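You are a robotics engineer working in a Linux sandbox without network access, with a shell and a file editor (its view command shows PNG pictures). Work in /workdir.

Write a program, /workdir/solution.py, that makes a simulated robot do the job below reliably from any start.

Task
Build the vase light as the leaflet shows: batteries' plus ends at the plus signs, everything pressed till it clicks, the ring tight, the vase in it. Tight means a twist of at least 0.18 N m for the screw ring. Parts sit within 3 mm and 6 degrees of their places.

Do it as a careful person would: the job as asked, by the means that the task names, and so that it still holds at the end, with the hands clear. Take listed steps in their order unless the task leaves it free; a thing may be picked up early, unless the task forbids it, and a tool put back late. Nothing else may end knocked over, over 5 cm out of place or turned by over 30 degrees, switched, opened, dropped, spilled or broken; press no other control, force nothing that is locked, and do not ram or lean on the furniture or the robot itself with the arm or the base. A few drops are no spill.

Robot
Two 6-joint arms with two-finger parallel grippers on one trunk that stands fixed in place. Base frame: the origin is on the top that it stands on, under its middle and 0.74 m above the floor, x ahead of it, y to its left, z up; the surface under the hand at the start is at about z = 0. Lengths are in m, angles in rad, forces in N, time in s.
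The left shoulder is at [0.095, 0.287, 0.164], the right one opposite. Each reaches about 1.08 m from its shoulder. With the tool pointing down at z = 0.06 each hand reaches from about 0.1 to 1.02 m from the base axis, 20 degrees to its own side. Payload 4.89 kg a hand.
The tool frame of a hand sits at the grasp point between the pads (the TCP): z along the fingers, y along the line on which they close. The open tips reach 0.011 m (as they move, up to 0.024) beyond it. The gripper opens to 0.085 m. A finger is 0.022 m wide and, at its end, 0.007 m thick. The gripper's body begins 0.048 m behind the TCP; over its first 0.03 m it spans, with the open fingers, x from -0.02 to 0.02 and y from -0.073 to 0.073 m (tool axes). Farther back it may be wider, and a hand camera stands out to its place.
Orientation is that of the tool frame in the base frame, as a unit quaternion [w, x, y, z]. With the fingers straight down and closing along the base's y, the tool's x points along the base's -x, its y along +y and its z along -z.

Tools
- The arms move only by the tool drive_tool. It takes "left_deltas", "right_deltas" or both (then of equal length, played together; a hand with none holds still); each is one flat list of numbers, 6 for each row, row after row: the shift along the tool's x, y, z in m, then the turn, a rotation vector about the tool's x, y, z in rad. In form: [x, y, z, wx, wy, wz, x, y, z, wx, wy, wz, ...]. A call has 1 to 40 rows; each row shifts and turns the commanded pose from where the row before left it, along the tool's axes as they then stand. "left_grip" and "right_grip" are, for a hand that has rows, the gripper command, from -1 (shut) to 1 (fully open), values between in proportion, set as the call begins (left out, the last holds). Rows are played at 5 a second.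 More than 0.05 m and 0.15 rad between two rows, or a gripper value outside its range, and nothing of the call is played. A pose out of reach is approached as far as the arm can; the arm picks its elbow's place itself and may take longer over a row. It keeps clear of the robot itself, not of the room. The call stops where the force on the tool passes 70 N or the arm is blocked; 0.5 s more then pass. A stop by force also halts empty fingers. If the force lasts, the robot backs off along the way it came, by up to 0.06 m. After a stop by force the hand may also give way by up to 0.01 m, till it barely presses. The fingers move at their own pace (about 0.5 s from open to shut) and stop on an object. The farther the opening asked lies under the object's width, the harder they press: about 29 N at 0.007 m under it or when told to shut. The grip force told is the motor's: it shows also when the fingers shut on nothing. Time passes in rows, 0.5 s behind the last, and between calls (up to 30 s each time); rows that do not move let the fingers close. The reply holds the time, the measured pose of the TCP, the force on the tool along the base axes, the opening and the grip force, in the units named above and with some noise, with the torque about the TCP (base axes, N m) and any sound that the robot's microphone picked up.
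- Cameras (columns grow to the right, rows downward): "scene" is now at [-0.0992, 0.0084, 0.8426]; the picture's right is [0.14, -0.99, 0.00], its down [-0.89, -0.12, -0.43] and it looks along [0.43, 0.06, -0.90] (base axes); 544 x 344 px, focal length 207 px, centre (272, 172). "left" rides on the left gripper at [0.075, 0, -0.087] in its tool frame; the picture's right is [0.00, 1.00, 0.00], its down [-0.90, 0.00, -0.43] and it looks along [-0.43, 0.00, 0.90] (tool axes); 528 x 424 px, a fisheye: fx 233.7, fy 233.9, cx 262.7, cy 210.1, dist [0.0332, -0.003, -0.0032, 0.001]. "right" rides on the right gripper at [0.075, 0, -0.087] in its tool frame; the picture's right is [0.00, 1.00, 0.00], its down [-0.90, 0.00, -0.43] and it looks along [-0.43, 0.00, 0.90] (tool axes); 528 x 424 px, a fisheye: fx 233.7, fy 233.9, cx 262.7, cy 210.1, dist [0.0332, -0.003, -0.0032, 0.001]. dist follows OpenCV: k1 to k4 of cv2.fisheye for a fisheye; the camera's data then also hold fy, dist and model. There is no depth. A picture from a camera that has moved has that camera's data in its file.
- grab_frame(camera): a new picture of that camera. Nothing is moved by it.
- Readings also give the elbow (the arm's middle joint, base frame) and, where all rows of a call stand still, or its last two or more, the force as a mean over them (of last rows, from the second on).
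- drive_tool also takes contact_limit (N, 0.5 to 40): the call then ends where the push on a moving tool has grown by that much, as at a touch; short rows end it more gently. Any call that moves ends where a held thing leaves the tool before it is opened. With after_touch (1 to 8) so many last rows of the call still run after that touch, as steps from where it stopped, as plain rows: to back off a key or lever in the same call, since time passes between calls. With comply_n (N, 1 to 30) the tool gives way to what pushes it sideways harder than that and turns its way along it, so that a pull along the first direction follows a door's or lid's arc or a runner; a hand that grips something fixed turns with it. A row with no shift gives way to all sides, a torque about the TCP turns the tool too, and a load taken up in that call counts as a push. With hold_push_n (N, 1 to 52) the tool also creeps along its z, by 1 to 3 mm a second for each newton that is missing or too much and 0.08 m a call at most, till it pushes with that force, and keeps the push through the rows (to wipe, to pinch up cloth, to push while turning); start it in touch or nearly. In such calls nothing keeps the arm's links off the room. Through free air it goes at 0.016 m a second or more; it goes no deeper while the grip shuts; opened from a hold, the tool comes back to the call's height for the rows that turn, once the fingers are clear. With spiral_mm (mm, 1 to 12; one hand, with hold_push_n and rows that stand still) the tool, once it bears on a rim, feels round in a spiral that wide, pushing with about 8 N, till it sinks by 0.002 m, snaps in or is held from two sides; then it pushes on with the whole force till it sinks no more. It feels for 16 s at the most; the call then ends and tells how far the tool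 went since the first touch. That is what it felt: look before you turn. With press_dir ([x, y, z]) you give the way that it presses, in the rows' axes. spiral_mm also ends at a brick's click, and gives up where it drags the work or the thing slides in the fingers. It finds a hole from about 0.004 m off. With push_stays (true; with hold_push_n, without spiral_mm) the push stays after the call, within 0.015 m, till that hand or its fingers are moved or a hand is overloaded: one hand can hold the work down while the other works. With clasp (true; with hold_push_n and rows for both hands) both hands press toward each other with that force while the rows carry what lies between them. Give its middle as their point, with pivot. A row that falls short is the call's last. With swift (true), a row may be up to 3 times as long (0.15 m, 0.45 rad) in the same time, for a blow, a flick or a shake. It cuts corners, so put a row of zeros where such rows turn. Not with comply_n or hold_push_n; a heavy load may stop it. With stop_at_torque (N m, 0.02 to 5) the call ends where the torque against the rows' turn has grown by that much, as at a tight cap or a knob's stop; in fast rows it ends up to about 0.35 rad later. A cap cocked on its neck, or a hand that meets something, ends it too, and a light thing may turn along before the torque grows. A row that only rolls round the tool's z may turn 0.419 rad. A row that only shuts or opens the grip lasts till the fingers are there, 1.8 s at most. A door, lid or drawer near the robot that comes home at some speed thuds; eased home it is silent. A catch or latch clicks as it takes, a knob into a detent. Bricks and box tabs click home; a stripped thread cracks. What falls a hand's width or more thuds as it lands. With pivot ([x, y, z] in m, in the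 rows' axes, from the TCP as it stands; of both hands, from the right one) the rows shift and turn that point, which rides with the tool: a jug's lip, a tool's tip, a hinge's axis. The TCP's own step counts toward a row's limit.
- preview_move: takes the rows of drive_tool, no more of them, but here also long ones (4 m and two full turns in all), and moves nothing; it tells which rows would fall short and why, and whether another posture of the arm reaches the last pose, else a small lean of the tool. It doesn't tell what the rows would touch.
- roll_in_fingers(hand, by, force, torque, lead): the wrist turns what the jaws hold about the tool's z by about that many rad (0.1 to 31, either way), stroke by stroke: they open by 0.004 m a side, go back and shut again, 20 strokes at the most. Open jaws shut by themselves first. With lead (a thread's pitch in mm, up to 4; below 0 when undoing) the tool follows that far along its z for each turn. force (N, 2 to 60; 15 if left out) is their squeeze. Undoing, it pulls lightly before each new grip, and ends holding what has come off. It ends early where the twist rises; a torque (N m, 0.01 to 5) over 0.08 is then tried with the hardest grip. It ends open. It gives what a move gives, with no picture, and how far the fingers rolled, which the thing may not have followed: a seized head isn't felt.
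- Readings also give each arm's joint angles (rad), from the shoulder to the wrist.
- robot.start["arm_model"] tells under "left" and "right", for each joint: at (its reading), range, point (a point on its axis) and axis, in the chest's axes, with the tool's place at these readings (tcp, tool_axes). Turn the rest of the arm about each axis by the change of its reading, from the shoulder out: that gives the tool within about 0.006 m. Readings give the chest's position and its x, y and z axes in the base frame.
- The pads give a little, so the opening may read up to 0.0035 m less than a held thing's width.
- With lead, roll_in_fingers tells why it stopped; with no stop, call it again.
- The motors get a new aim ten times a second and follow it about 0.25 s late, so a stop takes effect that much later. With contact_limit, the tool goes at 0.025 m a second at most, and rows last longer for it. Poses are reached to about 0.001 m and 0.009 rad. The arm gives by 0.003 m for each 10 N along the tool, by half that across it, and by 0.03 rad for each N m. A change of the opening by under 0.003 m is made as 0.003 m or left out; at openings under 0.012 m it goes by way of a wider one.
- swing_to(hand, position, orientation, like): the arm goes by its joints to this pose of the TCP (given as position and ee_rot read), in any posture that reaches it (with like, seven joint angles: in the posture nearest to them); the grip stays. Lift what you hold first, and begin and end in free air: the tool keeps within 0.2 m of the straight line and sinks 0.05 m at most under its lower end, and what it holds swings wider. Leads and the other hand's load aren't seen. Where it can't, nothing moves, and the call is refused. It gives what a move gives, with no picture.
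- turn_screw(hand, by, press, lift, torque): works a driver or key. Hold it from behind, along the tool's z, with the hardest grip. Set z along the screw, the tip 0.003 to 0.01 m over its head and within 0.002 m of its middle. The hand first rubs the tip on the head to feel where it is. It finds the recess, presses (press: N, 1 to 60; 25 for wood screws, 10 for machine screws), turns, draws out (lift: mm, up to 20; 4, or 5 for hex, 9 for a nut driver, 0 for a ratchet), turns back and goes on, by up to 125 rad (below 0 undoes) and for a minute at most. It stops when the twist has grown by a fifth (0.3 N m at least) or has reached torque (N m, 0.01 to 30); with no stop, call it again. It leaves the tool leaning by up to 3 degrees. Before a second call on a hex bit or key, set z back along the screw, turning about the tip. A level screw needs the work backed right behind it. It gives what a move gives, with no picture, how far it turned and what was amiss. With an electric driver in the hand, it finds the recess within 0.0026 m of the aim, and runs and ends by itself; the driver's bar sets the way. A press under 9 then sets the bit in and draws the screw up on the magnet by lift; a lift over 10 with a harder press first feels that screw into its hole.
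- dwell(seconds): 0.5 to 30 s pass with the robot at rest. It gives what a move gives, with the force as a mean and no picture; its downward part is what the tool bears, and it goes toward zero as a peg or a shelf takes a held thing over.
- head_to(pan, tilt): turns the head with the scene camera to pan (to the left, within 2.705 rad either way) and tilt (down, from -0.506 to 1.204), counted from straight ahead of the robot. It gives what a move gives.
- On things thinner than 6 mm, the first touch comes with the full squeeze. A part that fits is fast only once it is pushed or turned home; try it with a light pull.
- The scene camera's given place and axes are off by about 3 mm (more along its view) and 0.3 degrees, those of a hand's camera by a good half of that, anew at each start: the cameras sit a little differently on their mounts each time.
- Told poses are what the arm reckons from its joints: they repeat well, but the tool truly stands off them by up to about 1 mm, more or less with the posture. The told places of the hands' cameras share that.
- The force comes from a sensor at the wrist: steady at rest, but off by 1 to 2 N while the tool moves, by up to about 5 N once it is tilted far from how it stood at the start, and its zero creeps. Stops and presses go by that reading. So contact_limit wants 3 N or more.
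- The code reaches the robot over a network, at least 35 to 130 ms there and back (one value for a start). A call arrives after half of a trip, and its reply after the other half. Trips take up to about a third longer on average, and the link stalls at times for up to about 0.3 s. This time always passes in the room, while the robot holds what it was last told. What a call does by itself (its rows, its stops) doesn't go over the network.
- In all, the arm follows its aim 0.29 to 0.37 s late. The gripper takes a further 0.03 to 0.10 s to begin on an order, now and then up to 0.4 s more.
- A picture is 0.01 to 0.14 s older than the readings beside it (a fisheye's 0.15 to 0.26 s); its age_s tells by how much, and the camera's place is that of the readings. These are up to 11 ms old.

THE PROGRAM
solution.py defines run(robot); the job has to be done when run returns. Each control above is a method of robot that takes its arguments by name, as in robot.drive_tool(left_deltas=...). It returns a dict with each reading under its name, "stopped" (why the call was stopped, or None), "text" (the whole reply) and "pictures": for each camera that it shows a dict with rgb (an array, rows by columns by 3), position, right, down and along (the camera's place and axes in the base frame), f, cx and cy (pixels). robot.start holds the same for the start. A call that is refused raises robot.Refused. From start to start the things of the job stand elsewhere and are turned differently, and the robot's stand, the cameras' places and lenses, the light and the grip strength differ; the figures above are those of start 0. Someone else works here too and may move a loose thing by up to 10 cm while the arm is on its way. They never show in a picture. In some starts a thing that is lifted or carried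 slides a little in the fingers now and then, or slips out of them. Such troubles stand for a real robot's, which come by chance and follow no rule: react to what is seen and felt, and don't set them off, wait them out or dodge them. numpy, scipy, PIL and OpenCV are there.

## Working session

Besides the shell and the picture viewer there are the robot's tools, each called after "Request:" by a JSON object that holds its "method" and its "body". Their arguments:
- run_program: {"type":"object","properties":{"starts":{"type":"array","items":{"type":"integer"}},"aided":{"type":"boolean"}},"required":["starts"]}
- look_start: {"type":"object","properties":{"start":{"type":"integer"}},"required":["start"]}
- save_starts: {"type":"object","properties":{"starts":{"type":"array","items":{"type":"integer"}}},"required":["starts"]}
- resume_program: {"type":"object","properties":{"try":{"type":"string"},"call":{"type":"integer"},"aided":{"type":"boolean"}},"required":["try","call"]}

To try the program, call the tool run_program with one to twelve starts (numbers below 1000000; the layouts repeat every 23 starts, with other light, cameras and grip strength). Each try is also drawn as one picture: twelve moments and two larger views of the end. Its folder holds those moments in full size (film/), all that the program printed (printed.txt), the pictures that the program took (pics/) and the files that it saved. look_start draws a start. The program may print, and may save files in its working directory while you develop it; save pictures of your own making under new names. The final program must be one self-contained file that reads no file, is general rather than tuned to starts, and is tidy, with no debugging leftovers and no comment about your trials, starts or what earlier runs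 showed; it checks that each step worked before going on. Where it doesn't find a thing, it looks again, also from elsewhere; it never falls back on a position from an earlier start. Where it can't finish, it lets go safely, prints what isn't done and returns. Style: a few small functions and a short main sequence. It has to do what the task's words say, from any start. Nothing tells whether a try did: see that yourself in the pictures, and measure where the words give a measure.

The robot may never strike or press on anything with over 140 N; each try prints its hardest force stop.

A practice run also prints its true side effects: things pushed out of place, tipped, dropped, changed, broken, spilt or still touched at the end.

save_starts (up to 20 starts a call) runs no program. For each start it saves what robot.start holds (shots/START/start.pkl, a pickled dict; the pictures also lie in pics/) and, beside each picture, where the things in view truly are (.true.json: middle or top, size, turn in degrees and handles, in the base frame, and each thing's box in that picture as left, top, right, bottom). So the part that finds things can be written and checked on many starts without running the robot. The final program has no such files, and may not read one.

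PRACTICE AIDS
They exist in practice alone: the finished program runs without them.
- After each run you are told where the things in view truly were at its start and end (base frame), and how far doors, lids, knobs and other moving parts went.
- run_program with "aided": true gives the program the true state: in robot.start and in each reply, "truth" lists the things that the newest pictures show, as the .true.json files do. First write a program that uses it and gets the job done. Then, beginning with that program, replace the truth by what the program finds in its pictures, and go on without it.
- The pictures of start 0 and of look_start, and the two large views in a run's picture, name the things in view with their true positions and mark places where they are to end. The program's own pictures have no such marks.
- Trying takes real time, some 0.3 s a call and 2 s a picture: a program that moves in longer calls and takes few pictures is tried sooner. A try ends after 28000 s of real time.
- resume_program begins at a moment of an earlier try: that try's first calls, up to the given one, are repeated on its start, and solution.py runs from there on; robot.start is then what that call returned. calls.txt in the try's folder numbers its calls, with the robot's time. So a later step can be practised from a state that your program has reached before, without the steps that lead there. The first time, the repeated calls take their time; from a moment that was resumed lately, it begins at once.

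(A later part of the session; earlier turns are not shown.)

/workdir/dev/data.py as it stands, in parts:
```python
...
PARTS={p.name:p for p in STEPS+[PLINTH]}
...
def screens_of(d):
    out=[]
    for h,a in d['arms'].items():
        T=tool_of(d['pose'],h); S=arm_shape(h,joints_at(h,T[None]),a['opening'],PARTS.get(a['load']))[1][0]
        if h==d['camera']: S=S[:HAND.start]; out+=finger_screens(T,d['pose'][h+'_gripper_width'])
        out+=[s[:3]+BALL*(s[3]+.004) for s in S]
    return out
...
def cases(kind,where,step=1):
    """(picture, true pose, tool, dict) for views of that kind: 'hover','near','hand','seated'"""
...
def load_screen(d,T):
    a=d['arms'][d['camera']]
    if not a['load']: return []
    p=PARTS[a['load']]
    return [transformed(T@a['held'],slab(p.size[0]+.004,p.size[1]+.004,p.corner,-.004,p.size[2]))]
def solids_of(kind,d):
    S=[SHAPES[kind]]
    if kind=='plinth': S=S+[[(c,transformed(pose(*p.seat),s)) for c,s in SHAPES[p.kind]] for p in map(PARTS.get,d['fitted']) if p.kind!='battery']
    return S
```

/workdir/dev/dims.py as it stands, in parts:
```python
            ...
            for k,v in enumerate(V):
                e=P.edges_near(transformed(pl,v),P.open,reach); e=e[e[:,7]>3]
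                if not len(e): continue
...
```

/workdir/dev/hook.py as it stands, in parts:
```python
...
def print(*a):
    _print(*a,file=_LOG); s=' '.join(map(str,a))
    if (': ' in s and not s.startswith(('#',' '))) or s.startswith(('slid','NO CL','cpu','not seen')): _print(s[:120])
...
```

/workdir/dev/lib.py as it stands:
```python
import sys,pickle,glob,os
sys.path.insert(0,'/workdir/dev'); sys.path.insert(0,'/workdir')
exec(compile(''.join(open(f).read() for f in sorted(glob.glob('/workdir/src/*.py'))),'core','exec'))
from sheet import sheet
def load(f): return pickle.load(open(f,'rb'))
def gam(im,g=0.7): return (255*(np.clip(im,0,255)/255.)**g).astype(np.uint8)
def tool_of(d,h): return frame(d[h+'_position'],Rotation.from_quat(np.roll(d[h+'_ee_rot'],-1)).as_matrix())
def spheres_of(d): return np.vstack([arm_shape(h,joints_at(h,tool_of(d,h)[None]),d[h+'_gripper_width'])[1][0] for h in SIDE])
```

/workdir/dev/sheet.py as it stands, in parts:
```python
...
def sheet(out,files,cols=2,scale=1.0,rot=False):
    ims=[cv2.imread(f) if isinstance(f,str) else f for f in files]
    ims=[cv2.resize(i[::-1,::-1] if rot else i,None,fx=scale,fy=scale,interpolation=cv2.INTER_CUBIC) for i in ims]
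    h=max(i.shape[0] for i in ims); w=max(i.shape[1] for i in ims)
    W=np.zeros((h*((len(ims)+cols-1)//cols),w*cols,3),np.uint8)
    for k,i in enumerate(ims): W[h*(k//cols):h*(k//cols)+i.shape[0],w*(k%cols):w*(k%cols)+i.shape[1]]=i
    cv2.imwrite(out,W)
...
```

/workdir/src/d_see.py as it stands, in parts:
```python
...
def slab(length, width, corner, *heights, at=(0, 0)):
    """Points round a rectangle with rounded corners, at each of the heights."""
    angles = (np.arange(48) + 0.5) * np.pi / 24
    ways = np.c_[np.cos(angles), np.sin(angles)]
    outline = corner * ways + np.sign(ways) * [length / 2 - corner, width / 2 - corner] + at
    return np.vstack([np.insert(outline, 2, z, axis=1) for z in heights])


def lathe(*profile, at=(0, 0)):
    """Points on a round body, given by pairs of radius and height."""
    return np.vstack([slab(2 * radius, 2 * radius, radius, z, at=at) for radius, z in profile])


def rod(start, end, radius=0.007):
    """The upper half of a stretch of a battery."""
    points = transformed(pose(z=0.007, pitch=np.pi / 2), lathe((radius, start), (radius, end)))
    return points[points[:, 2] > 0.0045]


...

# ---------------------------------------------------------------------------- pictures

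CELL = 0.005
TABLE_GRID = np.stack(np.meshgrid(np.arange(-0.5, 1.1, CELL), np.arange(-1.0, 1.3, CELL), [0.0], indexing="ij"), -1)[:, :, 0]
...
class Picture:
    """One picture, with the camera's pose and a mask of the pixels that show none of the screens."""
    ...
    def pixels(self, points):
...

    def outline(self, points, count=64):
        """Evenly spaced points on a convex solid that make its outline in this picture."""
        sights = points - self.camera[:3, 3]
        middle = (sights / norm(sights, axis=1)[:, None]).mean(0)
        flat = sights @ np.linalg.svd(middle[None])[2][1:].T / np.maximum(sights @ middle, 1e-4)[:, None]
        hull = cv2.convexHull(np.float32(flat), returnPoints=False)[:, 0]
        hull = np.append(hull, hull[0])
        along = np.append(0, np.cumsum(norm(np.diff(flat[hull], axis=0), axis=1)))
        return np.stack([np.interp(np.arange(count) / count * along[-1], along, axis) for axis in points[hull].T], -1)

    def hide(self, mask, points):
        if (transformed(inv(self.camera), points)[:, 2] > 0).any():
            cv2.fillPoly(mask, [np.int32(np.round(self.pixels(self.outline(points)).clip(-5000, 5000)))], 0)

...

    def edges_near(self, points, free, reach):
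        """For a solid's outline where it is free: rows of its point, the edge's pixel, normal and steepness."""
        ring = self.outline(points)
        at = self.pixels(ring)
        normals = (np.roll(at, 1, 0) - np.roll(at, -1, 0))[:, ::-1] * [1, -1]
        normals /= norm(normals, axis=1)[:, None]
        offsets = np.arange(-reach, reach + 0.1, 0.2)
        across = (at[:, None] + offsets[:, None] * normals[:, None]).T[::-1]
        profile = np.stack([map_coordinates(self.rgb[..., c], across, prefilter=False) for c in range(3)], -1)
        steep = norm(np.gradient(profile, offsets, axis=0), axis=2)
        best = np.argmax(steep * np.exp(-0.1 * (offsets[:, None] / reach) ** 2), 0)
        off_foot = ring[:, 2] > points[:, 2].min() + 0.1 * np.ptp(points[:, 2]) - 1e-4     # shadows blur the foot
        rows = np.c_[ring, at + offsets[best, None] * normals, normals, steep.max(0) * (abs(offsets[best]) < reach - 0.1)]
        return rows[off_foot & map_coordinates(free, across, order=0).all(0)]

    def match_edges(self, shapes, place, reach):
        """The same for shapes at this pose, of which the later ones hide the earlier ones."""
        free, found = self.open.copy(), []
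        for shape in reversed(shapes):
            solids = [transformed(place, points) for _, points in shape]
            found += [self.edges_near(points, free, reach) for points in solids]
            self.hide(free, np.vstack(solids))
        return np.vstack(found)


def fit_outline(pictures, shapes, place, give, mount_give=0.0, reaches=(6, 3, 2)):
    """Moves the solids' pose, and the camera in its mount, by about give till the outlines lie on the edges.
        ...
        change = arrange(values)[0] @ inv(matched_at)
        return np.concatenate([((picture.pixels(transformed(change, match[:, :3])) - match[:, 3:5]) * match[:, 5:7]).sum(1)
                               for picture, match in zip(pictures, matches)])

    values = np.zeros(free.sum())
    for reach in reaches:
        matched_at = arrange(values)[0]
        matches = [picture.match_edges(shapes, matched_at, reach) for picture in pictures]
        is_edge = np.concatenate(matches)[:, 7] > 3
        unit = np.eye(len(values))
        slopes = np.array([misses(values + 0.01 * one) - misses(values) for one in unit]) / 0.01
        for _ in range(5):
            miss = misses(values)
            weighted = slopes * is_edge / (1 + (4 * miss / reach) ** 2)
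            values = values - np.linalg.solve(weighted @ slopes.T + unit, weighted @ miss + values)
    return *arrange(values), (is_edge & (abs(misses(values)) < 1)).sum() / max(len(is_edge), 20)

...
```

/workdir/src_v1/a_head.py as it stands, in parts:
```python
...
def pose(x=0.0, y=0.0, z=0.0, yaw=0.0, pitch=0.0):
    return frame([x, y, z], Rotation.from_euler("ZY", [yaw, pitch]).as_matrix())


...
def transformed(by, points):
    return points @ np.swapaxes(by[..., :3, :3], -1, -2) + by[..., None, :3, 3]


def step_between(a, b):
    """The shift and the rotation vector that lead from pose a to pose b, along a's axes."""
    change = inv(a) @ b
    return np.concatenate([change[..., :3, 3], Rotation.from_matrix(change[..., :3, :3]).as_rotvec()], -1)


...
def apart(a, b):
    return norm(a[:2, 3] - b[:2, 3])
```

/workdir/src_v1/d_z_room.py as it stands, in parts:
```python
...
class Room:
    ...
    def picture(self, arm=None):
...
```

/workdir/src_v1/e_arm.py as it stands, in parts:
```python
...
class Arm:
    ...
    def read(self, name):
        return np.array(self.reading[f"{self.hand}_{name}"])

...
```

```bash
cd /workdir && python3 - <<'EOF'
s=open('src/d_see.py').read()
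a=s.index("def rod("); b=s.index("# ---------------------------------------------------------------------------- pictures")
s=s[:a]+'''def rod(start, end):
    """The upper half of a stretch of a battery."""
    points = transformed(pose(z=0.007, pitch=np.pi / 2), lathe((0.0069, start), (0.0069, end)))
    return points[points[:, 2] > 0.0045]


# A shape is a list of convex solids, each with its colour if it has a sure one.
SHAPES = {
    "plinth": [("walnut", slab(0.1992, 0.1096, 0.008, 0.0, 0.029)),
               (None, slab(0.08, 0.0537, 0, 0.029, at=BAY)),
               ("brass", lathe((0.0229, 0.029), (0.0229, 0.0402), at=COLLAR)),
               (None, lathe((0.0172, 0.0402), at=COLLAR))],
    "battery": [("green", rod(-0.0244, 0.0085)), ("white", rod(0.0085, 0.0228))],
    "cover": [("slate", slab(0.0854, 0.0608, 0.004, 0.0032, 0.0052))],
    "puck": [("white", lathe((0.0158, 0.021))), ("yellow", lathe((0.0067, 0.0228)))],
    "cap": [("white", lathe((0.0204, 0.0), (0.0204, 0.014)))],
    "ring": [("brass", lathe((0.0272, 0.0), (0.0272, 0.0316))), (None, lathe((0.0134, 0.0225)))],
    "knob": [("cream", lathe((0.0109, 0.0), (0.0108, 0.0119), (0.0086, 0.0148)))],
    "vase": [("orange", lathe((0.019, 0.005), (0.0258, 0.025), (0.0282, 0.035), (0.0281, 0.045), (0.025, 0.06), (0.0186, 0.075)))],
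}


'''+s[b:]
open('src/d_see.py','w').write(s)
EOF
python3 dev/ev.py;  XF=0 python3 dev/ev.py | grep hand
```

```text
plinth  hover  n 34 med [ 0.06  0.04  0.03 -0.55] sd [0.75 0.48 0.46 6.83] max [ 2.   0.9  1.2 21.3] sup [0.69 0.78 0.85]
plinth  near   n 65 med [-0.01  0.01  0.1   0.93] sd [0.66 0.55 0.92 8.25] max [ 1.7  2.2  2.8 28.7] sup [0.44 0.73 0.81]
battery hover  n 28 med [ 0.01  0.1   0.   10.69] sd [ 0.57  0.62  0.   25.73] max [ 2.1  1.5  0.  67.5] sup [0.61 0.72 0.85]
battery near   n 29 med [ 0.11  0.33  0.   -0.71] sd [ 0.5   0.6   0.02 16.8 ] max [ 1.1  1.2  0.1 66. ] sup [0.68 0.8  0.91]
battery hand   n 55 med [-0.27 -0.05  0.52  0.  ] sd [0.76 0.29 0.75 0.  ] max [1.8 0.6 2.2 0. ] sup [0.74 0.86 0.95]
battery seated n 29 med [ 2.68  0.13 -4.39 -3.24] sd [1.08 0.45 1.67 8.59] max [ 4.5  1.1  7.3 19.7] sup [0.74 0.79 0.85]
cover   hover  n 18 med [-0.72 -0.3  -0.    0.67] sd [2.45 0.58 0.01 7.92] max [ 6.2  1.4  0.  20.9] sup [0.67 0.76 1.  ]
cover   near   n 20 med [-0.24 -0.3   0.   -0.66] sd [ 0.82  0.6   0.04 13.85] max [ 2.7  1.8  0.1 34.3] sup [0.48 0.5  1.  ]
cover   hand   n 22 med [-0.47 -0.14  0.38  0.  ] sd [0.7  0.41 0.54 0.  ] max [2.2 0.9 1.1 0. ] sup [0.7  0.75 0.85]
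cover   seated n 13 med [-1.14  0.05 -1.15 -1.12] sd [1.33 0.57 1.51 7.42] max [ 2.2  1.2  3.7 16.1] sup [0.68 0.77 0.94]
puck    hover  n 14 med [ 0.07 -0.27  0.    0.  ] sd [0.45 0.33 0.   0.  ] max [1.1 0.8 0.  0. ] sup [0.67 0.77 0.85]
puck    near   n 13 med [ 0.07 -0.16 -0.   -0.  ] sd [0.3  0.45 0.   0.  ] max [0.5 0.9 0.  0. ] sup [0.7  0.72 0.84]
puck    hand   n 22 med [ 0.9  -0.08 -0.96 -0.  ] sd [0.38 0.37 0.66 0.  ] max [1.4 1.  2.3 0. ] sup [0.79 0.84 0.96]
puck    seated n 13 med [ 0.37 -0.22 -0.68  0.  ] sd [0.66 0.38 0.87 0.  ] max [1.6 1.  1.9 0. ] sup [0.94 0.96 1.  ]
cap     hover  n 10 med [-0.32 -0.09  0.   -0.  ] sd [0.5  0.47 0.   0.  ] max [0.7 1.2 0.  0. ] sup [1. 1. 1.]
cap     near   n 10 med [-0.11 -0.08  0.    0.  ] sd [0.35 0.4  0.   0.  ] max [0.7 0.8 0.  0. ] sup [0.95 0.97 1.  ]
cap     hand   n 28 med [-0.13 -0.02  0.31 -0.  ] sd [0.18 0.22 0.51 0.  ] max [0.4 0.5 1.6 0. ] sup [0.8  0.9  0.95]
cap     seated n 11 med [ 0.25 -0.08 -0.35  0.  ] sd [0.4  0.4  0.39 0.  ] max [0.7 1.2 1.2 0. ] sup [0.95 0.97 1.  ]
ring    hover  n 14 med [ 0.03  0.04 -0.    0.  ] sd [0.59 0.47 0.   0.  ] max [1.2 0.9 0.  0. ] sup [0.75 0.77 0.81]
ring    near   n 15 med [-0.06 -0.06 -0.    0.  ] sd [0.58 0.39 0.05 0.  ] max [1.2 0.9 0.2 0. ] sup [0.77 0.82 0.85]
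ring    hand   n 16 med [-1.17 -0.19  2.69 -0.  ] sd [1.47 0.28 2.32 0.  ] max [3.2 0.6 5.4 0. ] sup [0.53 0.63 0.69]
ring    seated n  9 med [ 0.43 -0.   -0.24 -0.  ] sd [0.68 0.47 1.94 0.  ] max [1.8 0.8 5.3 0. ] sup [0.63 0.65 0.9 ]
knob    hover  n  9 med [-0.1  -0.04 -0.    0.  ] sd [0.61 0.34 0.   0.  ] max [1.2 0.7 0.  0. ] sup [1. 1. 1.]
knob    near   n  9 med [-0.07  0.22  0.    0.  ] sd [0.62 0.36 0.   0.  ] max [1.1 0.7 0.  0. ] sup [0.89 0.96 1.  ]
knob    hand   n 22 med [ 0.11 -0.02  0.35 -0.  ] sd [0.31 0.18 0.79 0.  ] max [0.8 0.4 1.7 0. ] sup [0.1  0.61 0.75]
knob    seated n  9 med [ 0.76  0.08 -1.21 -0.  ] sd [0.51 0.3  0.88 0.  ] max [1.3 0.6 2.8 0. ] sup [1. 1. 1.]
vase    hover  n  8 med [-0.8  -0.01  0.    0.  ] sd [0.65 0.4  0.   0.  ] max [1.8 0.8 0.  0. ] sup [0.75 0.78 0.83]
vase    near   n  8 med [-0.11 -0.19  0.    0.  ] sd [0.41 0.43 0.   0.  ] max [0.7 0.8 0.  0. ] sup [0.58 0.6  0.73]
vase    hand   n 16 med [ 0.15  0.2  -1.13 -0.  ] sd [0.56 0.35 1.71 0.  ] max [1.5 0.8 4.7 0. ] sup [0.57 0.62 0.72]
vase    seated n  9 med [ 1.33  0.17 -1.31  0.  ] sd [1.15 0.48 1.44 0.  ] max [3.7 0.8 3.6 0. ] sup [0.47 0.54 0.7 ]
battery hand   n 55 med [ 0.   -0.02  0.48  0.  ] sd [0.   0.29 0.77 0.  ] max [0.  0.6 2.2 0. ] sup [0.71 0.82 0.95]
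cover   hand   n 22 med [-0.   -0.14  0.4   0.  ] sd [0.   0.4  0.55 0.  ] max [0.  0.8 1.1 0. ] sup [0.7  0.7  0.82]
puck    hand   n 22 med [-0.   -0.08  0.22 -0.  ] sd [0.   0.37 0.39 0.  ] max [0.  1.  0.9 0. ] sup [0.79 0.84 0.93]
cap     hand   n 28 med [ 0.   -0.03  0.13 -0.  ] sd [0.   0.21 0.54 0.  ] max [0.  0.5 1.3 0. ] sup [0.8  0.9  0.95]
ring    hand   n 16 med [ 0.   -0.11  1.11 -0.  ] sd [0.   0.3  1.28 0.  ] max [0.  0.7 3.6 0. ] sup [0.5  0.53 0.68]
knob    hand   n 22 med [-0.   -0.02  0.41 -0.  ] sd [0.   0.18 0.9  0.  ] max [0.  0.4 2.2 0. ] sup [0.1  0.61 0.75]
vase    hand   n 16 med [-0.    0.21 -0.48 -0.  ] sd [0.   0.33 1.49 0.  ] max [0.  0.7 3.5 0. ] sup [0.54 0.58 0.75]
```

```bash
cd /workdir && cat > /tmp/t.py <<'EOF'
import sys; sys.path.insert(0,'/workdir/dev')
from data import *
Picture.find_wood=lambda s:None
rng=np.random.default_rng(0); R=[]
for d,t,T in cases('plinth','near'):
    P=Picture(d['pic'],T@d['mount'],screens_of(d)+load_screen(d,T)); S=solids_of('plinth',d)
    pl,_,sup=fit_outline([P],S,t@pose(*rng.normal(0,.0007,2),0,rng.normal()*.005),[.004,.004,.001,0,0,.05])
    p=np.array([[*T[:2,3],.04]]); e=(transformed(pl@inv(t),p)-p)[0]@T[:3,:3]*1000
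    R.append((norm(e[:2]),e,step_between(t,pl)[5]*1000,sup,P,pl,S,d))
E=np.array([r[1] for r in R]); print(len(E),np.median(E,0),E.std(0),np.percentile([r[0] for r in R],[50,90,99]))
import collections
G=collections.defaultdict(list)
for r in R: G[r[7]['arms'][r[7]['camera']]['load']].append(r[1])
for k,v in G.items(): print(k,len(v),np.mean(v,0),np.std(v,0))
R.sort(key=lambda r:-r[0]); ims=[]
for r in R[:8]:
    print(r[7]['f'],r[1],round(r[2]),round(r[3],2)); P=r[4]; im=gam(P.shot['rgb'])[:,:,::-1].copy()
    for e in P.match_edges(r[6],r[5],2): cv2.circle(im,tuple(np.int32(P.pixels(e[None,:3])[0].round())),1,(0,0,255) if e[7]>3 else (255,255,0),-1)
    ims.append(im[:340,40:490])
sheet('/tmp/a.png',ims,4)
EOF
python3 /tmp/t.py
```

```text
194 [ 0.03 -0.02  0.05] [0.91 0.51 0.85] [0.81 1.6  2.62]
None 104 [ 0.14 -0.03  0.14] [0.89 0.46 0.88]
first battery 15 [0.25 0.34 0.05] [0.73 0.5  0.38]
second battery 12 [0.33 0.21 0.15] [0.71 0.5  0.29]
battery cover 11 [-0.73 -0.02  0.11] [0.67 0.54 0.34]
lamp puck 11 [ 0.41 -0.27 -0.03] [1.4  0.23 0.5 ]
diffuser cap 14 [ 0.13 -0.23 -0.34] [0.79 0.38 0.77]
screw ring 8 [ 0.25 -0.01 -0.42] [0.86 0.66 0.49]
dimmer knob 11 [-0.43  0.02  1.44] [0.81 0.83 1.21]
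vase 8 [-0.17 -0.   -0.21] [0.7  0.45 0.29]
runs/019_start205/p133.pkl [ 4.64 -0.71  0.39] 34 0.53
runs/012_start8/p162.pkl [ 2.75 -0.53  1.16] 24 0.73
runs/019_start101/p206.pkl [2.54 0.58 1.11] -1 0.75
runs/019_start155/p197.pkl [ 1.12 -2.24  0.71] -3 0.74
runs/019_start121/p051.pkl [1.99 0.62 0.15] 13 0.77
runs/016_start3/p185.pkl [ 1.83  0.9  -0.85] 1 0.71
runs/016_start4/p147.pkl [ 1.93  0.04 -1.87] -1 0.77
runs/012_start3/p059.pkl [-1.86  0.41  0.36] 12 0.71
```

View /tmp/a.png

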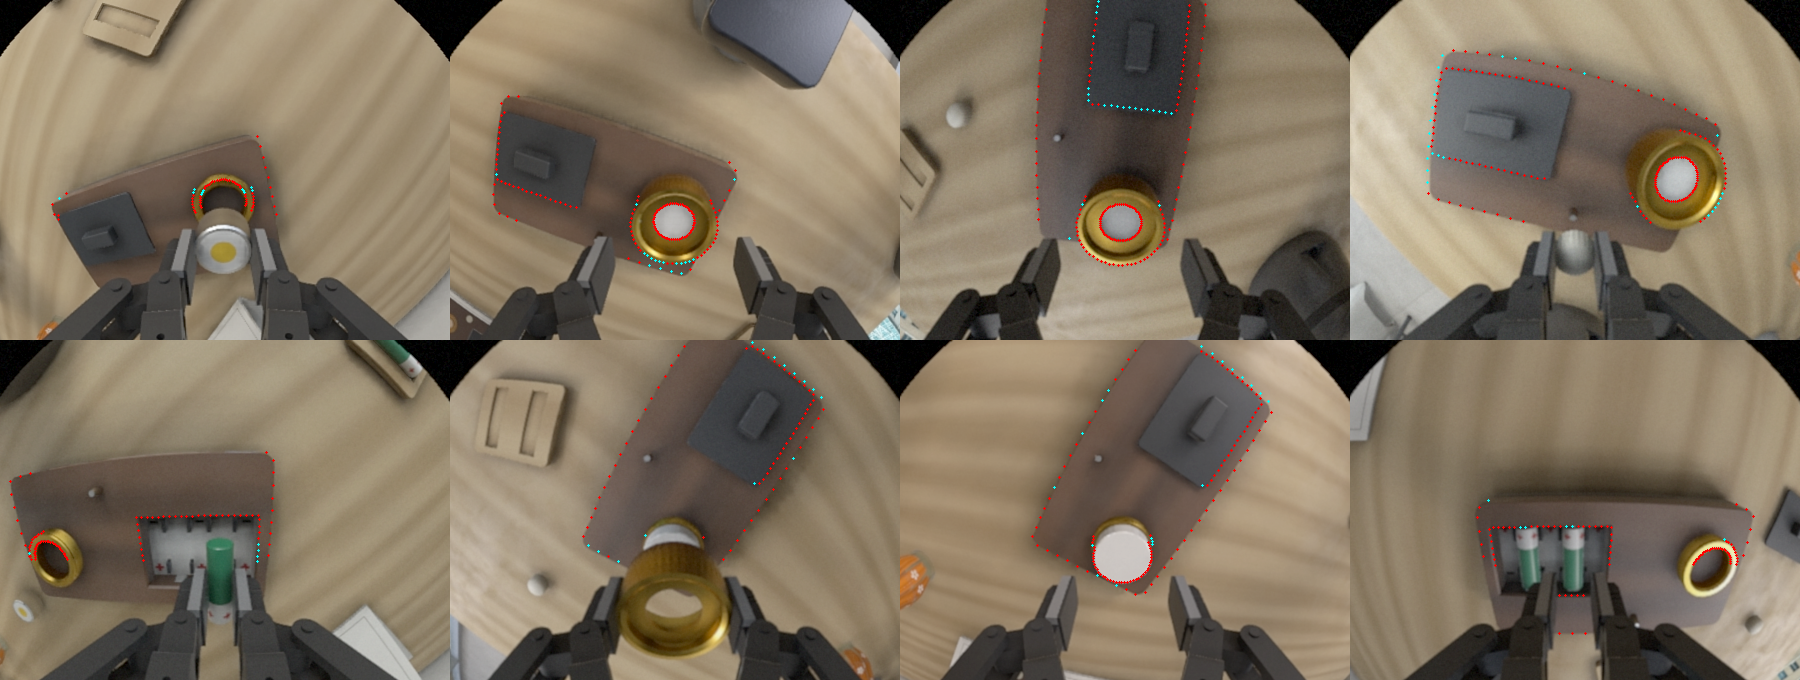

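```bash
cd /workdir && python3 - <<'EOF'
s=open('src/d_see.py').read()
s=s.replace('''    def outline(self, points, count=64):
        """Evenly spaced points on a convex solid that make its outline in this picture."""''','''    def outline(self, points):
        """Points on a convex solid, a few pixels apart, that make its outline in this picture."""''')
s=s.replace('''        along = np.append(0, np.cumsum(norm(np.diff(flat[hull], axis=0), axis=1)))
        return np.stack([np.interp(np.arange(count) / count * along[-1], along, axis) for axis in points[hull].T], -1)
''','''        along = np.append(0, np.cumsum(norm(np.diff(self.pixels(points[hull]), axis=0), axis=1)))
        stops = np.linspace(0, along[-1], int(np.clip(along[-1] / 3, 16, 300)), endpoint=False)
        return np.stack([np.interp(stops, along, axis) for axis in points[hull].T], -1)
''')
s=s.replace("def edges_near(self, points, free, reach):","def edges_near(self, colour, points, free, reach):")
s=s.replace('''        off_foot = ring[:, 2] > points[:, 2].min() + 0.1 * np.ptp(points[:, 2]) - 1e-4     # shadows blur the foot
''','''        shadowed = (ring[:, 2] < points[:, 2].min() + 0.1 * np.ptp(points[:, 2]) - 1e-4) & (colour not in ("walnut", "slate"))
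''').replace("rows[off_foot & map","rows[~shadowed & map")
s=s.replace('''            solids = [transformed(place, points) for _, points in shape]
            found += [self.edges_near(points, free, reach) for points in solids]
            self.hide(free, np.vstack(solids))
''','''            found += [self.edges_near(colour, transformed(place, points), free, reach) for colour, points in shape]
            self.hide(free, transformed(place, np.vstack([points for _, points in shape])))
''')
open('src/d_see.py','w').write(s)
s=open('dev/dims.py').read()
s=s.replace("P.edges_near(transformed","P.edges_near(SHAPES[kind][k][0],transformed"); open('dev/dims.py','w').write(s)
EOF
python3 dev/mounts.py; python3 dev/dims.py
cat > dev/evp.py <<'EOF'
import sys; sys.path.insert(0,'/workdir/dev')
from data import *
import collections
Picture.find_wood=lambda s:None
C=[(d,t,T) for d,t,T in cases('plinth','near') if d['arms'][d['camera']]['load']]
H={d['f']:(d,t,T) for d,t,T in cases('plinth','hover')}
def mk(d,t,T,screen):
    sc=[transformed(t@pose(*p.seat),slab(p.size[0]+.002,p.size[1]+.002,p.corner,-.004*(p==RING),p.size[2])) for p in map(PARTS.get,d['fitted']) if p.kind!='battery'] if screen else []
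    return Picture(d['pic'],T@d['mount'],screens_of(d)+load_screen(d,T)+sc)
for name,screen,gz,pair,sub in [('edges',0,.001,0,4),('screen',1,.001,0,4),('screen z.3',1,.0003,0,4),('screen z0',1,0,0,4),('pair',1,.001,1,4),('nocollar',1,.001,0,2),('nocollar pair',1,.001,1,2)]:
    rng=np.random.default_rng(0); R=[]
    for d,t,T in C:
        P=[mk(d,t,T,screen)]; S=[SHAPES['plinth'][:sub]] if screen else solids_of('plinth',d)
        h=H.get(d['f'][:-7]+'%03d.pkl'%(int(d['f'][-7:-4])-2))
        if pair and h and apart(h[1],t)<.001: P.append(mk(*h,screen))
        pl,_,sup=fit_outline(P,S,t@pose(*rng.normal(0,.0007,2),0,rng.normal()*.005),[.004,.004,gz,0,0,.05])
        p=np.array([[*T[:2,3],.04]]); e=(transformed(pl@inv(t),p)-p)[0]@T[:3,:3]*1000
        R.append([*e,step_between(t,pl)[5]*1000,sup])
    E=np.array(R); print(name,len(E),np.median(E,0),E.std(0),np.percentile(norm(E[:,:2],axis=1),[50,90,99,100]),E[:,4].min().round(2))
EOF
python3 dev/evp.py
```

```text
hull sd [0.02 0.07 0.09 0.34 0.06 0.18] max [0.08 0.23 0.39 0.88 0.19 0.67] [0.82 0.88 0.95] vs plinth [-0.28 -0.04  0.8 ] [0.32 0.25 0.62]
plinth 99 [199.07 109.39  29.06  80.37  54.04 -51.75  11.97  22.79  40.48  17.43  61.95  11.93] res 0.20
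edges 90 [-0.44 -0.    0.15  1.04  0.79] [0.87 0.59 0.98 7.25 0.1 ] [0.85 1.53 3.01 4.14] 0.55
screen 90 [-0.43 -0.01  0.1   1.28  0.82] [1.04 0.66 0.59 7.72 0.11] [0.88 2.02 3.65 4.01] 0.59
screen z.3 90 [-0.43 -0.02  0.02  1.14  0.82] [1.02 0.64 0.19 8.16 0.11] [0.87 1.93 3.6  4.04] 0.58
screen z0 90 [-0.44 -0.02 -0.    1.22  0.81] [1.02 0.64 0.   8.2  0.11] [0.86 1.89 3.6  4.09] 0.51
pair 90 [-0.4  -0.05  0.06  0.7   0.81] [0.98 0.58 0.53 7.15 0.1 ] [0.8  1.56 3.06 4.2 ] 0.47
nocollar 90 [-0.44  0.03  0.07  1.37  0.83] [1.12 1.   0.64 7.25 0.11] [0.97 2.62 5.36 5.37] 0.6
nocollar pair 90 [-0.47 -0.04  0.07  0.97  0.8 ] [1.09 0.85 0.64 6.61 0.11] [0.89 1.67 4.88 5.18] 0.56Traceback (most recent call last):
  File "/workdir/dev/dims.py", line 25, in <module>
    V=f(g); dV=[[(a-b_)/1e-5 for a,b_ in zip(f(g+1e-5*e),V)] for e in np.eye(n)]
  File "/workdir/dev/dims.py", line 5, in <lambda>
    'battery':(lambda g:[rod(g[0],g[1],g[3]),rod(g[1],g[2],g[3])],[-.024,.0095,.024,.007]),
                         ~~~^^^^^^^^^^^^^^^^
TypeError: rod() takes 2 positional arguments but 3 were given
```

```bash
cd /workdir && sed -i "s/rod(g\[0\],g\[1\],g\[3\]),rod(g\[1\],g\[2\],g\[3\])\],\[-.024,.0095,.024,.007\]/rod(g[0],g[1]),rod(g[1],g[2])],[-.024,.0095,.024]/" dev/dims.py; cat > /tmp/t.py <<'EOF'
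import sys; sys.path.insert(0,'/workdir/dev')
exec(open('/workdir/dev/evp.py').read().split("for name,screen")[0])
R=[]; G=collections.defaultdict(list)
for d,t,T in C:
    P=mk(d,t,T,1); S=[SHAPES['plinth']]
    pl,_,sup=fit_outline([P],S,t,[.004,.004,.001,0,0,.05])
    p=np.array([[*T[:2,3],.04]]); e=(transformed(pl@inv(t),p)-p)[0]*1000
    R.append((norm(e[:2]),e,sup,P,pl,S,d)); G[d['f'][5:-9],d['camera']].append('%.1f,%.1f'%tuple(e[:2]))
for k,v in G.items(): print(k,*v)
R.sort(key=lambda r:-r[0]); ims=[]
for r in R[:4]:
    P=r[3]; c=P.pixels(transformed(r[4],SHAPES['plinth'][0][1])); lo=np.int32(np.maximum(c.min(0)-10,0)); 
    im=cv2.resize(gam(P.shot['rgb'])[lo[1]:lo[1]+220,lo[0]:lo[0]+300,::-1],None,fx=2.5,fy=2.5,interpolation=cv2.INTER_CUBIC); print(r[6]['f'],r[1])
    for e in P.match_edges(r[5],r[4],3):
        cv2.circle(im,tuple(np.int32(((P.pixels(e[None,:3])[0]-lo+.5)*2.5-.5).round())),1,(0,0,255),-1)
        if e[7]>3: cv2.circle(im,tuple(np.int32(((e[3:5]-lo+.5)*2.5-.5).round())),1,(0,255,0),-1)
    ims.append(im)
sheet('/tmp/a.png',ims,2)
EOF
python3 /tmp/t.py
```

```text
('016_start1', 'left') 0.8,0.9 -0.3,-0.3 -0.7,0.7 -0.4,-1.1 -0.3,-1.4 -1.7,1.5 1.3,-0.7
('016_start1', 'right') -0.7,-0.6
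('016_start3', 'left') -0.4,-2.0 -0.4,-0.8 1.6,0.0 -0.5,-0.7 0.7,-0.4 -0.3,0.4 0.3,0.0 0.2,-0.6
('016_start4', 'right') -0.8,0.5 0.3,1.3 -0.7,-0.2 -0.5,0.3 -0.6,1.3
('016_start4', 'left') -0.5,0.2 -0.7,-0.7 -0.6,-0.7
('016_start5', 'left') 0.5,0.9 -0.4,1.1
('016_start6', 'left') -0.1,0.0
('019_start101', 'left') -0.8,-0.4 -0.6,-0.3 0.2,0.5 -0.8,0.2 0.8,-3.5 -0.5,0.3 -0.0,-0.0 -0.3,0.2 -0.1,-0.1 -0.7,-0.3
('019_start104', 'left') -0.2,0.1
('019_start121', 'left') 0.7,0.2 1.5,-0.1 0.1,0.5
('019_start121', 'right') -0.3,-0.3
('019_start126', 'right') -1.0,0.2 -0.2,0.4
('019_start126', 'left') 0.7,-0.5 0.7,-0.2 1.9,-1.8 0.8,0.7 0.8,-0.2 1.0,-0.3
('019_start143', 'left') 0.5,0.8 0.8,0.8 -0.9,1.0 -0.2,-0.2 0.2,1.0
('019_start143', 'right') 0.3,-0.2 0.3,-0.6 0.2,-0.5 4.0,0.4
('019_start155', 'left') 0.7,0.2 -0.2,-0.1 -0.5,0.1 -0.4,-0.2 -1.7,-0.5 -1.0,-0.2
('019_start155', 'right') -1.9,-0.1 0.2,-0.5
('019_start165', 'right') -0.7,-0.4 -1.3,-0.6 -0.3,0.4 2.3,-1.0 0.5,-0.2 -0.9,0.3
('019_start165', 'left') -0.1,-0.4 -0.2,0.0 -0.3,-0.3
('019_start205', 'left') -0.2,0.3 -0.4,0.5 0.4,-0.5 -0.6,0.1 -0.8,-3.0
('019_start48', 'right') -0.8,-1.1
('019_start76', 'left') -0.2,0.9 -0.3,0.0 -0.1,1.5 -0.4,1.3 -0.7,1.5 -0.7,1.2 -0.6,1.2 -0.9,1.4
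runs/019_start143/p181.pkl [ 3.99  0.39 -0.14]
runs/019_start101/p147.pkl [ 0.75 -3.49 -0.17]
runs/019_start205/p158.pkl [-0.83 -3.02 -0.45]
runs/019_start126/p141.pkl [ 1.89 -1.76 -0.72]
```

View /tmp/a.png

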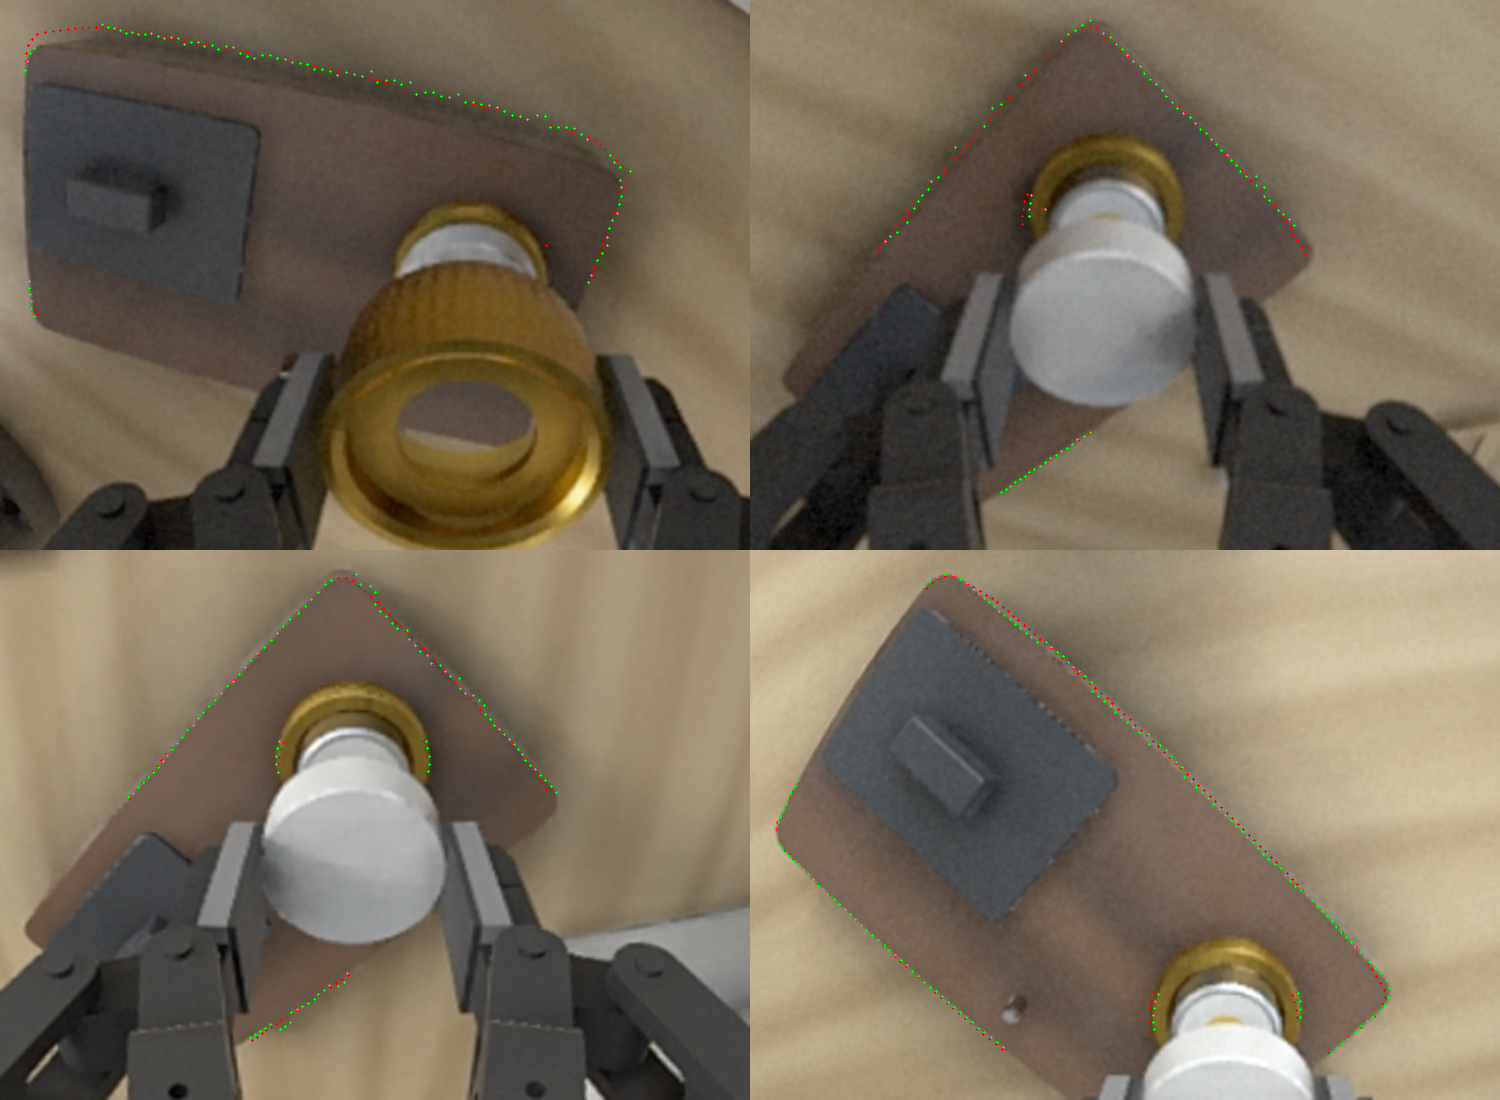

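```bash
cd /workdir && python3 - <<'EOF'
s=open('src/d_see.py').read()
s=s.replace('''        steep = norm(np.gradient(profile, offsets, axis=0), axis=2)
''','''        slope = np.gradient(profile, offsets, axis=0)
        slope = (np.roll(slope, 1, 1) + slope + np.roll(slope, -1, 1)) / 3
        tone = profile.mean(0) / norm(profile.mean(0) + 1e-6, axis=1)[:, None]
        steep = norm(slope - SHADE * tone * (slope * tone).sum(2)[..., None], axis=2)    # mere shading counts little
''').replace("[:, 7] > 3","[:, 7] > 3 * (1 - SHADE)").replace("CELL = 0.005","import os\nSHADE=float(os.environ.get('SHADE',.8))\nCELL = 0.005")
open('src/d_see.py','w').write(s)
s=open('dev/evp.py').read()
s=s.replace("('screen z.3',1,.0003,0,4),('screen z0',1,0,0,4),('pair',1,.001,1,4),('nocollar',1,.001,0,2),('nocollar pair',1,.001,1,2)","('edges pair',0,.001,1,4)")
open('dev/evp.py','w').write(s)
EOF
for s in 0 0.6 0.8 0.9; do echo SHADE $s; SHADE=$s python3 dev/evp.py; done
```

```text
SHADE 0
edges 90 [-0.45  0.    0.16  0.82  0.8 ] [0.89 0.61 1.01 7.36 0.1 ] [0.85 1.49 3.06 4.6 ] 0.52
screen 90 [-0.42 -0.01  0.07  1.17  0.84] [1.07 0.75 0.67 7.57 0.11] [0.88 2.28 3.61 3.98] 0.56
edges pair 90 [-0.34 -0.08  0.17  0.33  0.8 ] [0.65 0.45 0.89 5.96 0.08] [0.74 1.23 1.54 1.58] 0.57
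SHADE 0.6
edges 90 [-0.44  0.02  0.16  0.8   0.84] [0.87 0.59 0.97 6.84 0.11] [0.8  1.47 3.24 4.19] 0.57
screen 90 [-0.45  0.02  0.09  1.63  0.87] [0.96 0.67 0.63 7.27 0.11] [0.87 2.06 3.57 3.95] 0.57
edges pair 90 [-0.36 -0.07  0.19 -0.01  0.83] [0.65 0.46 0.89 5.82 0.08] [0.76 1.26 1.52 1.61] 0.63
SHADE 0.8
edges 90 [-0.5   0.05  0.21  0.77  0.85] [0.9  0.57 0.95 6.81 0.1 ] [0.83 1.64 3.58 4.03] 0.59
screen 90 [-0.57  0.04  0.12  0.7   0.87] [0.99 0.61 0.53 7.45 0.11] [0.84 1.88 3.55 4.03] 0.59
edges pair 90 [-0.47 -0.04  0.21  0.05  0.84] [0.64 0.47 0.9  5.59 0.08] [0.81 1.35 1.69 1.97] 0.67
SHADE 0.9
edges 90 [-0.63  0.11  0.3   1.33  0.8 ] [0.89 0.57 0.89 7.07 0.1 ] [0.88 1.75 3.59 4.13] 0.58
screen 90 [-0.67  0.09  0.21  1.25  0.84] [0.93 0.59 0.55 7.07 0.11] [0.98 2.04 3.56 4.09] 0.58
edges pair 90 [-0.54  0.01  0.26 -0.09  0.8 ] [0.76 0.49 0.86 5.75 0.08] [0.82 1.47 2.97 3.18] 0.6
```

```bash
cd /workdir && cat > /tmp/t.py <<'EOF'
import sys; sys.path.insert(0,'/workdir/dev')
exec(open('/workdir/dev/evp.py').read().split("for name,screen")[0])
ims=[]
for d,t,T in C:
    if not d['f'].endswith(('143/p181.pkl','101/p147.pkl')): continue
    P=mk(d,t,T,1); c=P.pixels(transformed(t,SHAPES['plinth'][0][1])); lo=np.int32(np.maximum(c.min(0)-15,0))
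    hue=P.colour[...,1]-P.colour[...,2]*.8
    for src in (gam(P.shot['rgb'],.5)[...,::-1],np.repeat(np.uint8(np.clip(128+hue*500,0,255))[...,None],3,2)):
        im=cv2.resize(src[lo[1]:lo[1]+170,lo[0]:lo[0]+280],None,fx=2.6,fy=2.6,interpolation=cv2.INTER_CUBIC)
        for z,col in((0,(0,0,255)),(.029,(0,255,0))):
            v=slab(.1992,.1096,.008,z); v=np.vstack([np.linspace(a,b,12 if norm(a-b)>.02 else 1) for a,b in zip(v,np.roll(v,1,0))])
            for q in P.pixels(transformed(t,v)): cv2.circle(im,tuple(np.int32(((q-lo+.5)*2.6-.5).round())),1,col,-1)
        ims.append(im)
sheet('/tmp/a.png',ims,2)
EOF
python3 /tmp/t.py
```

```text
(no output)
```

View /tmp/a.png

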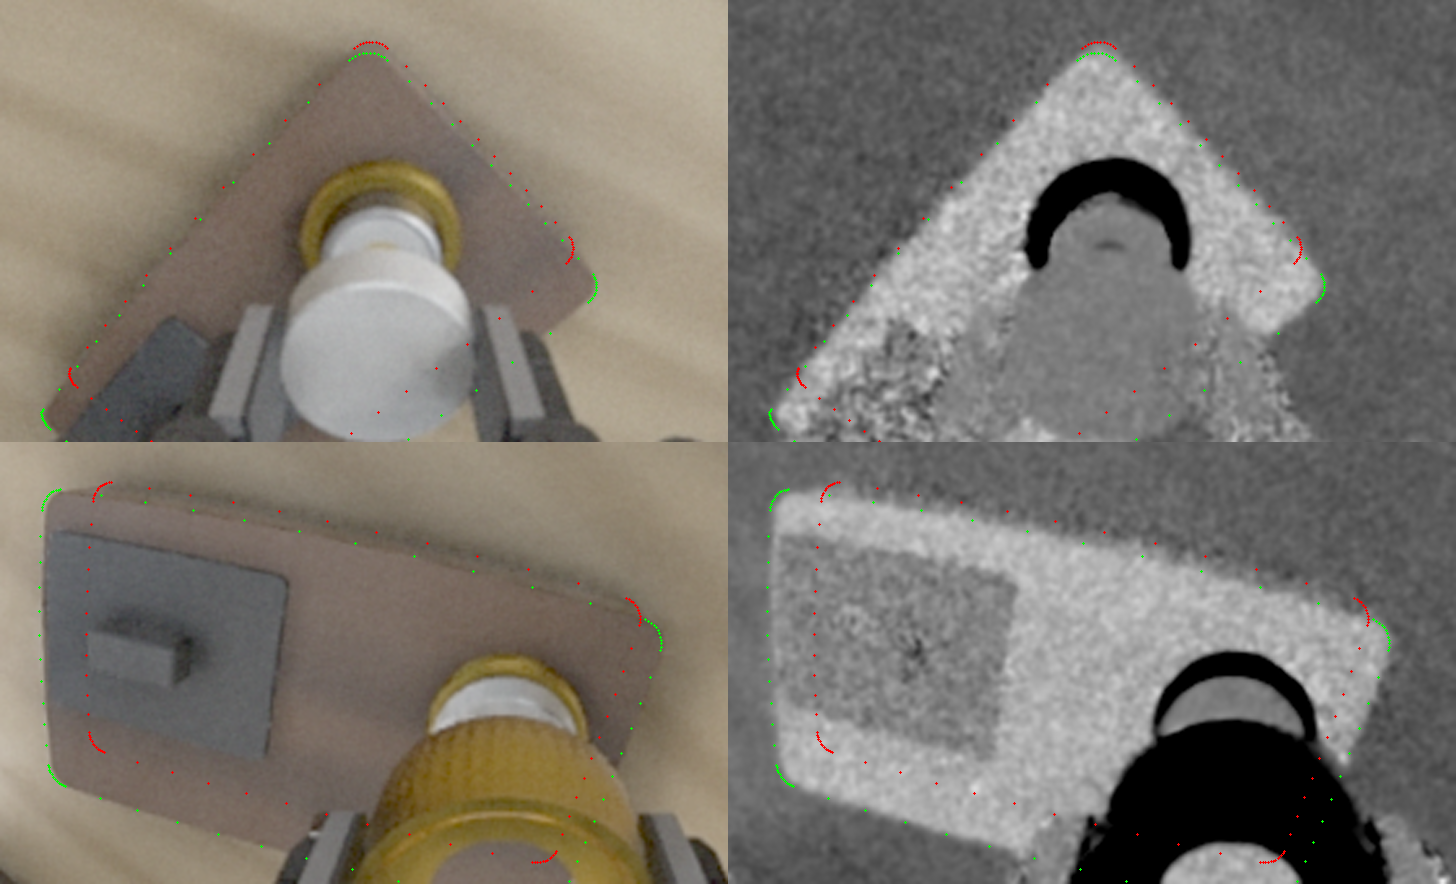

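```bash
cd /workdir && python3 - <<'EOF'
s=open('src/d_see.py').read()
a=s.index("        slope = np.gradient(profile"); b=s.index("        best = np.argmax")
s=s[:a]+'''        slope = np.gradient(profile, offsets, axis=0)
        change = np.dstack([np.cross(profile, slope) / norm(profile.mean(0) + 1, axis=1)[:, None], SHADE * slope])
        steep = norm(np.roll(change, 1, 1) + change + np.roll(change, -1, 1), axis=2)     # mere shading counts little
'''+s[b:]
s=s.replace("[:, 7] > 3 * (1 - SHADE)","[:, 7] > 1.5").replace("'SHADE',.8","'SHADE',.1")
s=s.replace('''& (colour not in ("walnut", "slate"))''','''& (colour not in os.environ.get('FOOT','').split(','))''')
s=s.replace("slab(0.1992, 0.1096, 0.008, 0.0, 0.029)","slab(0.1992, 0.1096, 0.008, float(os.environ.get('PZ',0)), 0.029)")
open('src/d_see.py','w').write(s)
EOF
for s in 0.03 0.1; do for pz in 0 0.015 0.029; do echo SHADE $s PZ $pz; FOOT=walnut,slate,brass PZ=$pz SHADE=$s python3 dev/evp.py & wait; done; done
```

```text
SHADE 0.03 PZ 0
edges 90 [-0.71  0.08  0.41  1.2   0.76] [0.77 0.57 0.91 7.72 0.12] [0.9  1.82 2.85 3.36] 0.54
screen 90 [-0.76  0.03  0.3   1.84  0.79] [1.06 0.63 0.56 8.62 0.13] [0.97 2.04 4.59 5.87] 0.54
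edges pair 90 [-0.61 -0.05  0.39 -1.1   0.77] [0.66 0.5  0.87 7.46 0.09] [0.86 1.47 2.38 2.48] 0.59
SHADE 0.03 PZ 0.015
edges 90 [-0.52 -0.07  0.41  0.11  0.78] [1.07 0.63 0.9  6.7  0.11] [0.94 1.9  3.83 4.18] 0.54
screen 90 [-0.59 -0.05  0.3   0.89  0.8 ] [1.15 0.62 0.48 7.4  0.11] [0.97 2.26 3.87 4.18] 0.54
edges pair 90 [-0.63 -0.09  0.42 -1.54  0.78] [0.79 0.53 0.87 6.06 0.08] [0.9  1.59 2.87 3.25] 0.55
SHADE 0.03 PZ 0.029
edges 90 [-0.28 -0.1   0.39 -0.16  0.81] [0.76 0.56 0.89 6.46 0.09] [0.81 1.4  2.84 2.93] 0.58
screen 90 [-0.3  -0.09  0.17 -0.06  0.83] [0.79 0.56 0.42 6.49 0.1 ] [0.83 1.53 2.93 2.94] 0.58
edges pair 90 [-0.27 -0.13  0.31 -0.64  0.8 ] [0.7  0.49 0.86 6.37 0.08] [0.83 1.37 1.94 2.32] 0.59
SHADE 0.1 PZ 0
edges 90 [-0.49  0.07  0.25  1.22  0.81] [0.72 0.54 0.92 6.7  0.12] [0.8  1.71 2.68 2.78] 0.58
screen 90 [-0.57  0.08  0.2   1.84  0.83] [0.95 0.56 0.54 7.42 0.12] [0.86 1.75 4.14 4.37] 0.49
edges pair 90 [-0.48 -0.04  0.26 -0.85  0.82] [0.64 0.47 0.88 5.36 0.08] [0.76 1.41 1.94 2.3 ] 0.63
SHADE 0.1 PZ 0.015
edges 90 [-0.43 -0.04  0.3   0.14  0.8 ] [1.06 0.57 0.92 6.1  0.11] [0.89 1.89 3.72 3.74] 0.5
screen 90 [-0.45 -0.04  0.22  0.74  0.82] [1.17 0.57 0.47 6.65 0.12] [0.88 2.16 3.8  3.86] 0.5
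edges pair 90 [-0.41 -0.09  0.32 -0.68  0.81] [0.79 0.49 0.86 6.6  0.09] [0.86 1.48 2.28 2.98] 0.56
SHADE 0.1 PZ 0.029
edges 90 [-0.28 -0.09  0.23 -0.1   0.84] [0.87 0.55 0.9  9.65 0.1 ] [0.84 1.43 3.08 3.6 ] 0.39
screen 90 [-0.27 -0.05  0.15 -0.06  0.86] [0.89 0.56 0.4  9.62 0.11] [0.85 1.42 3.08 3.61] 0.39
edges pair 90 [-0.25 -0.12  0.25 -0.61  0.84] [0.67 0.49 0.86 7.8  0.08] [0.8  1.32 1.83 1.83] 0.5
```

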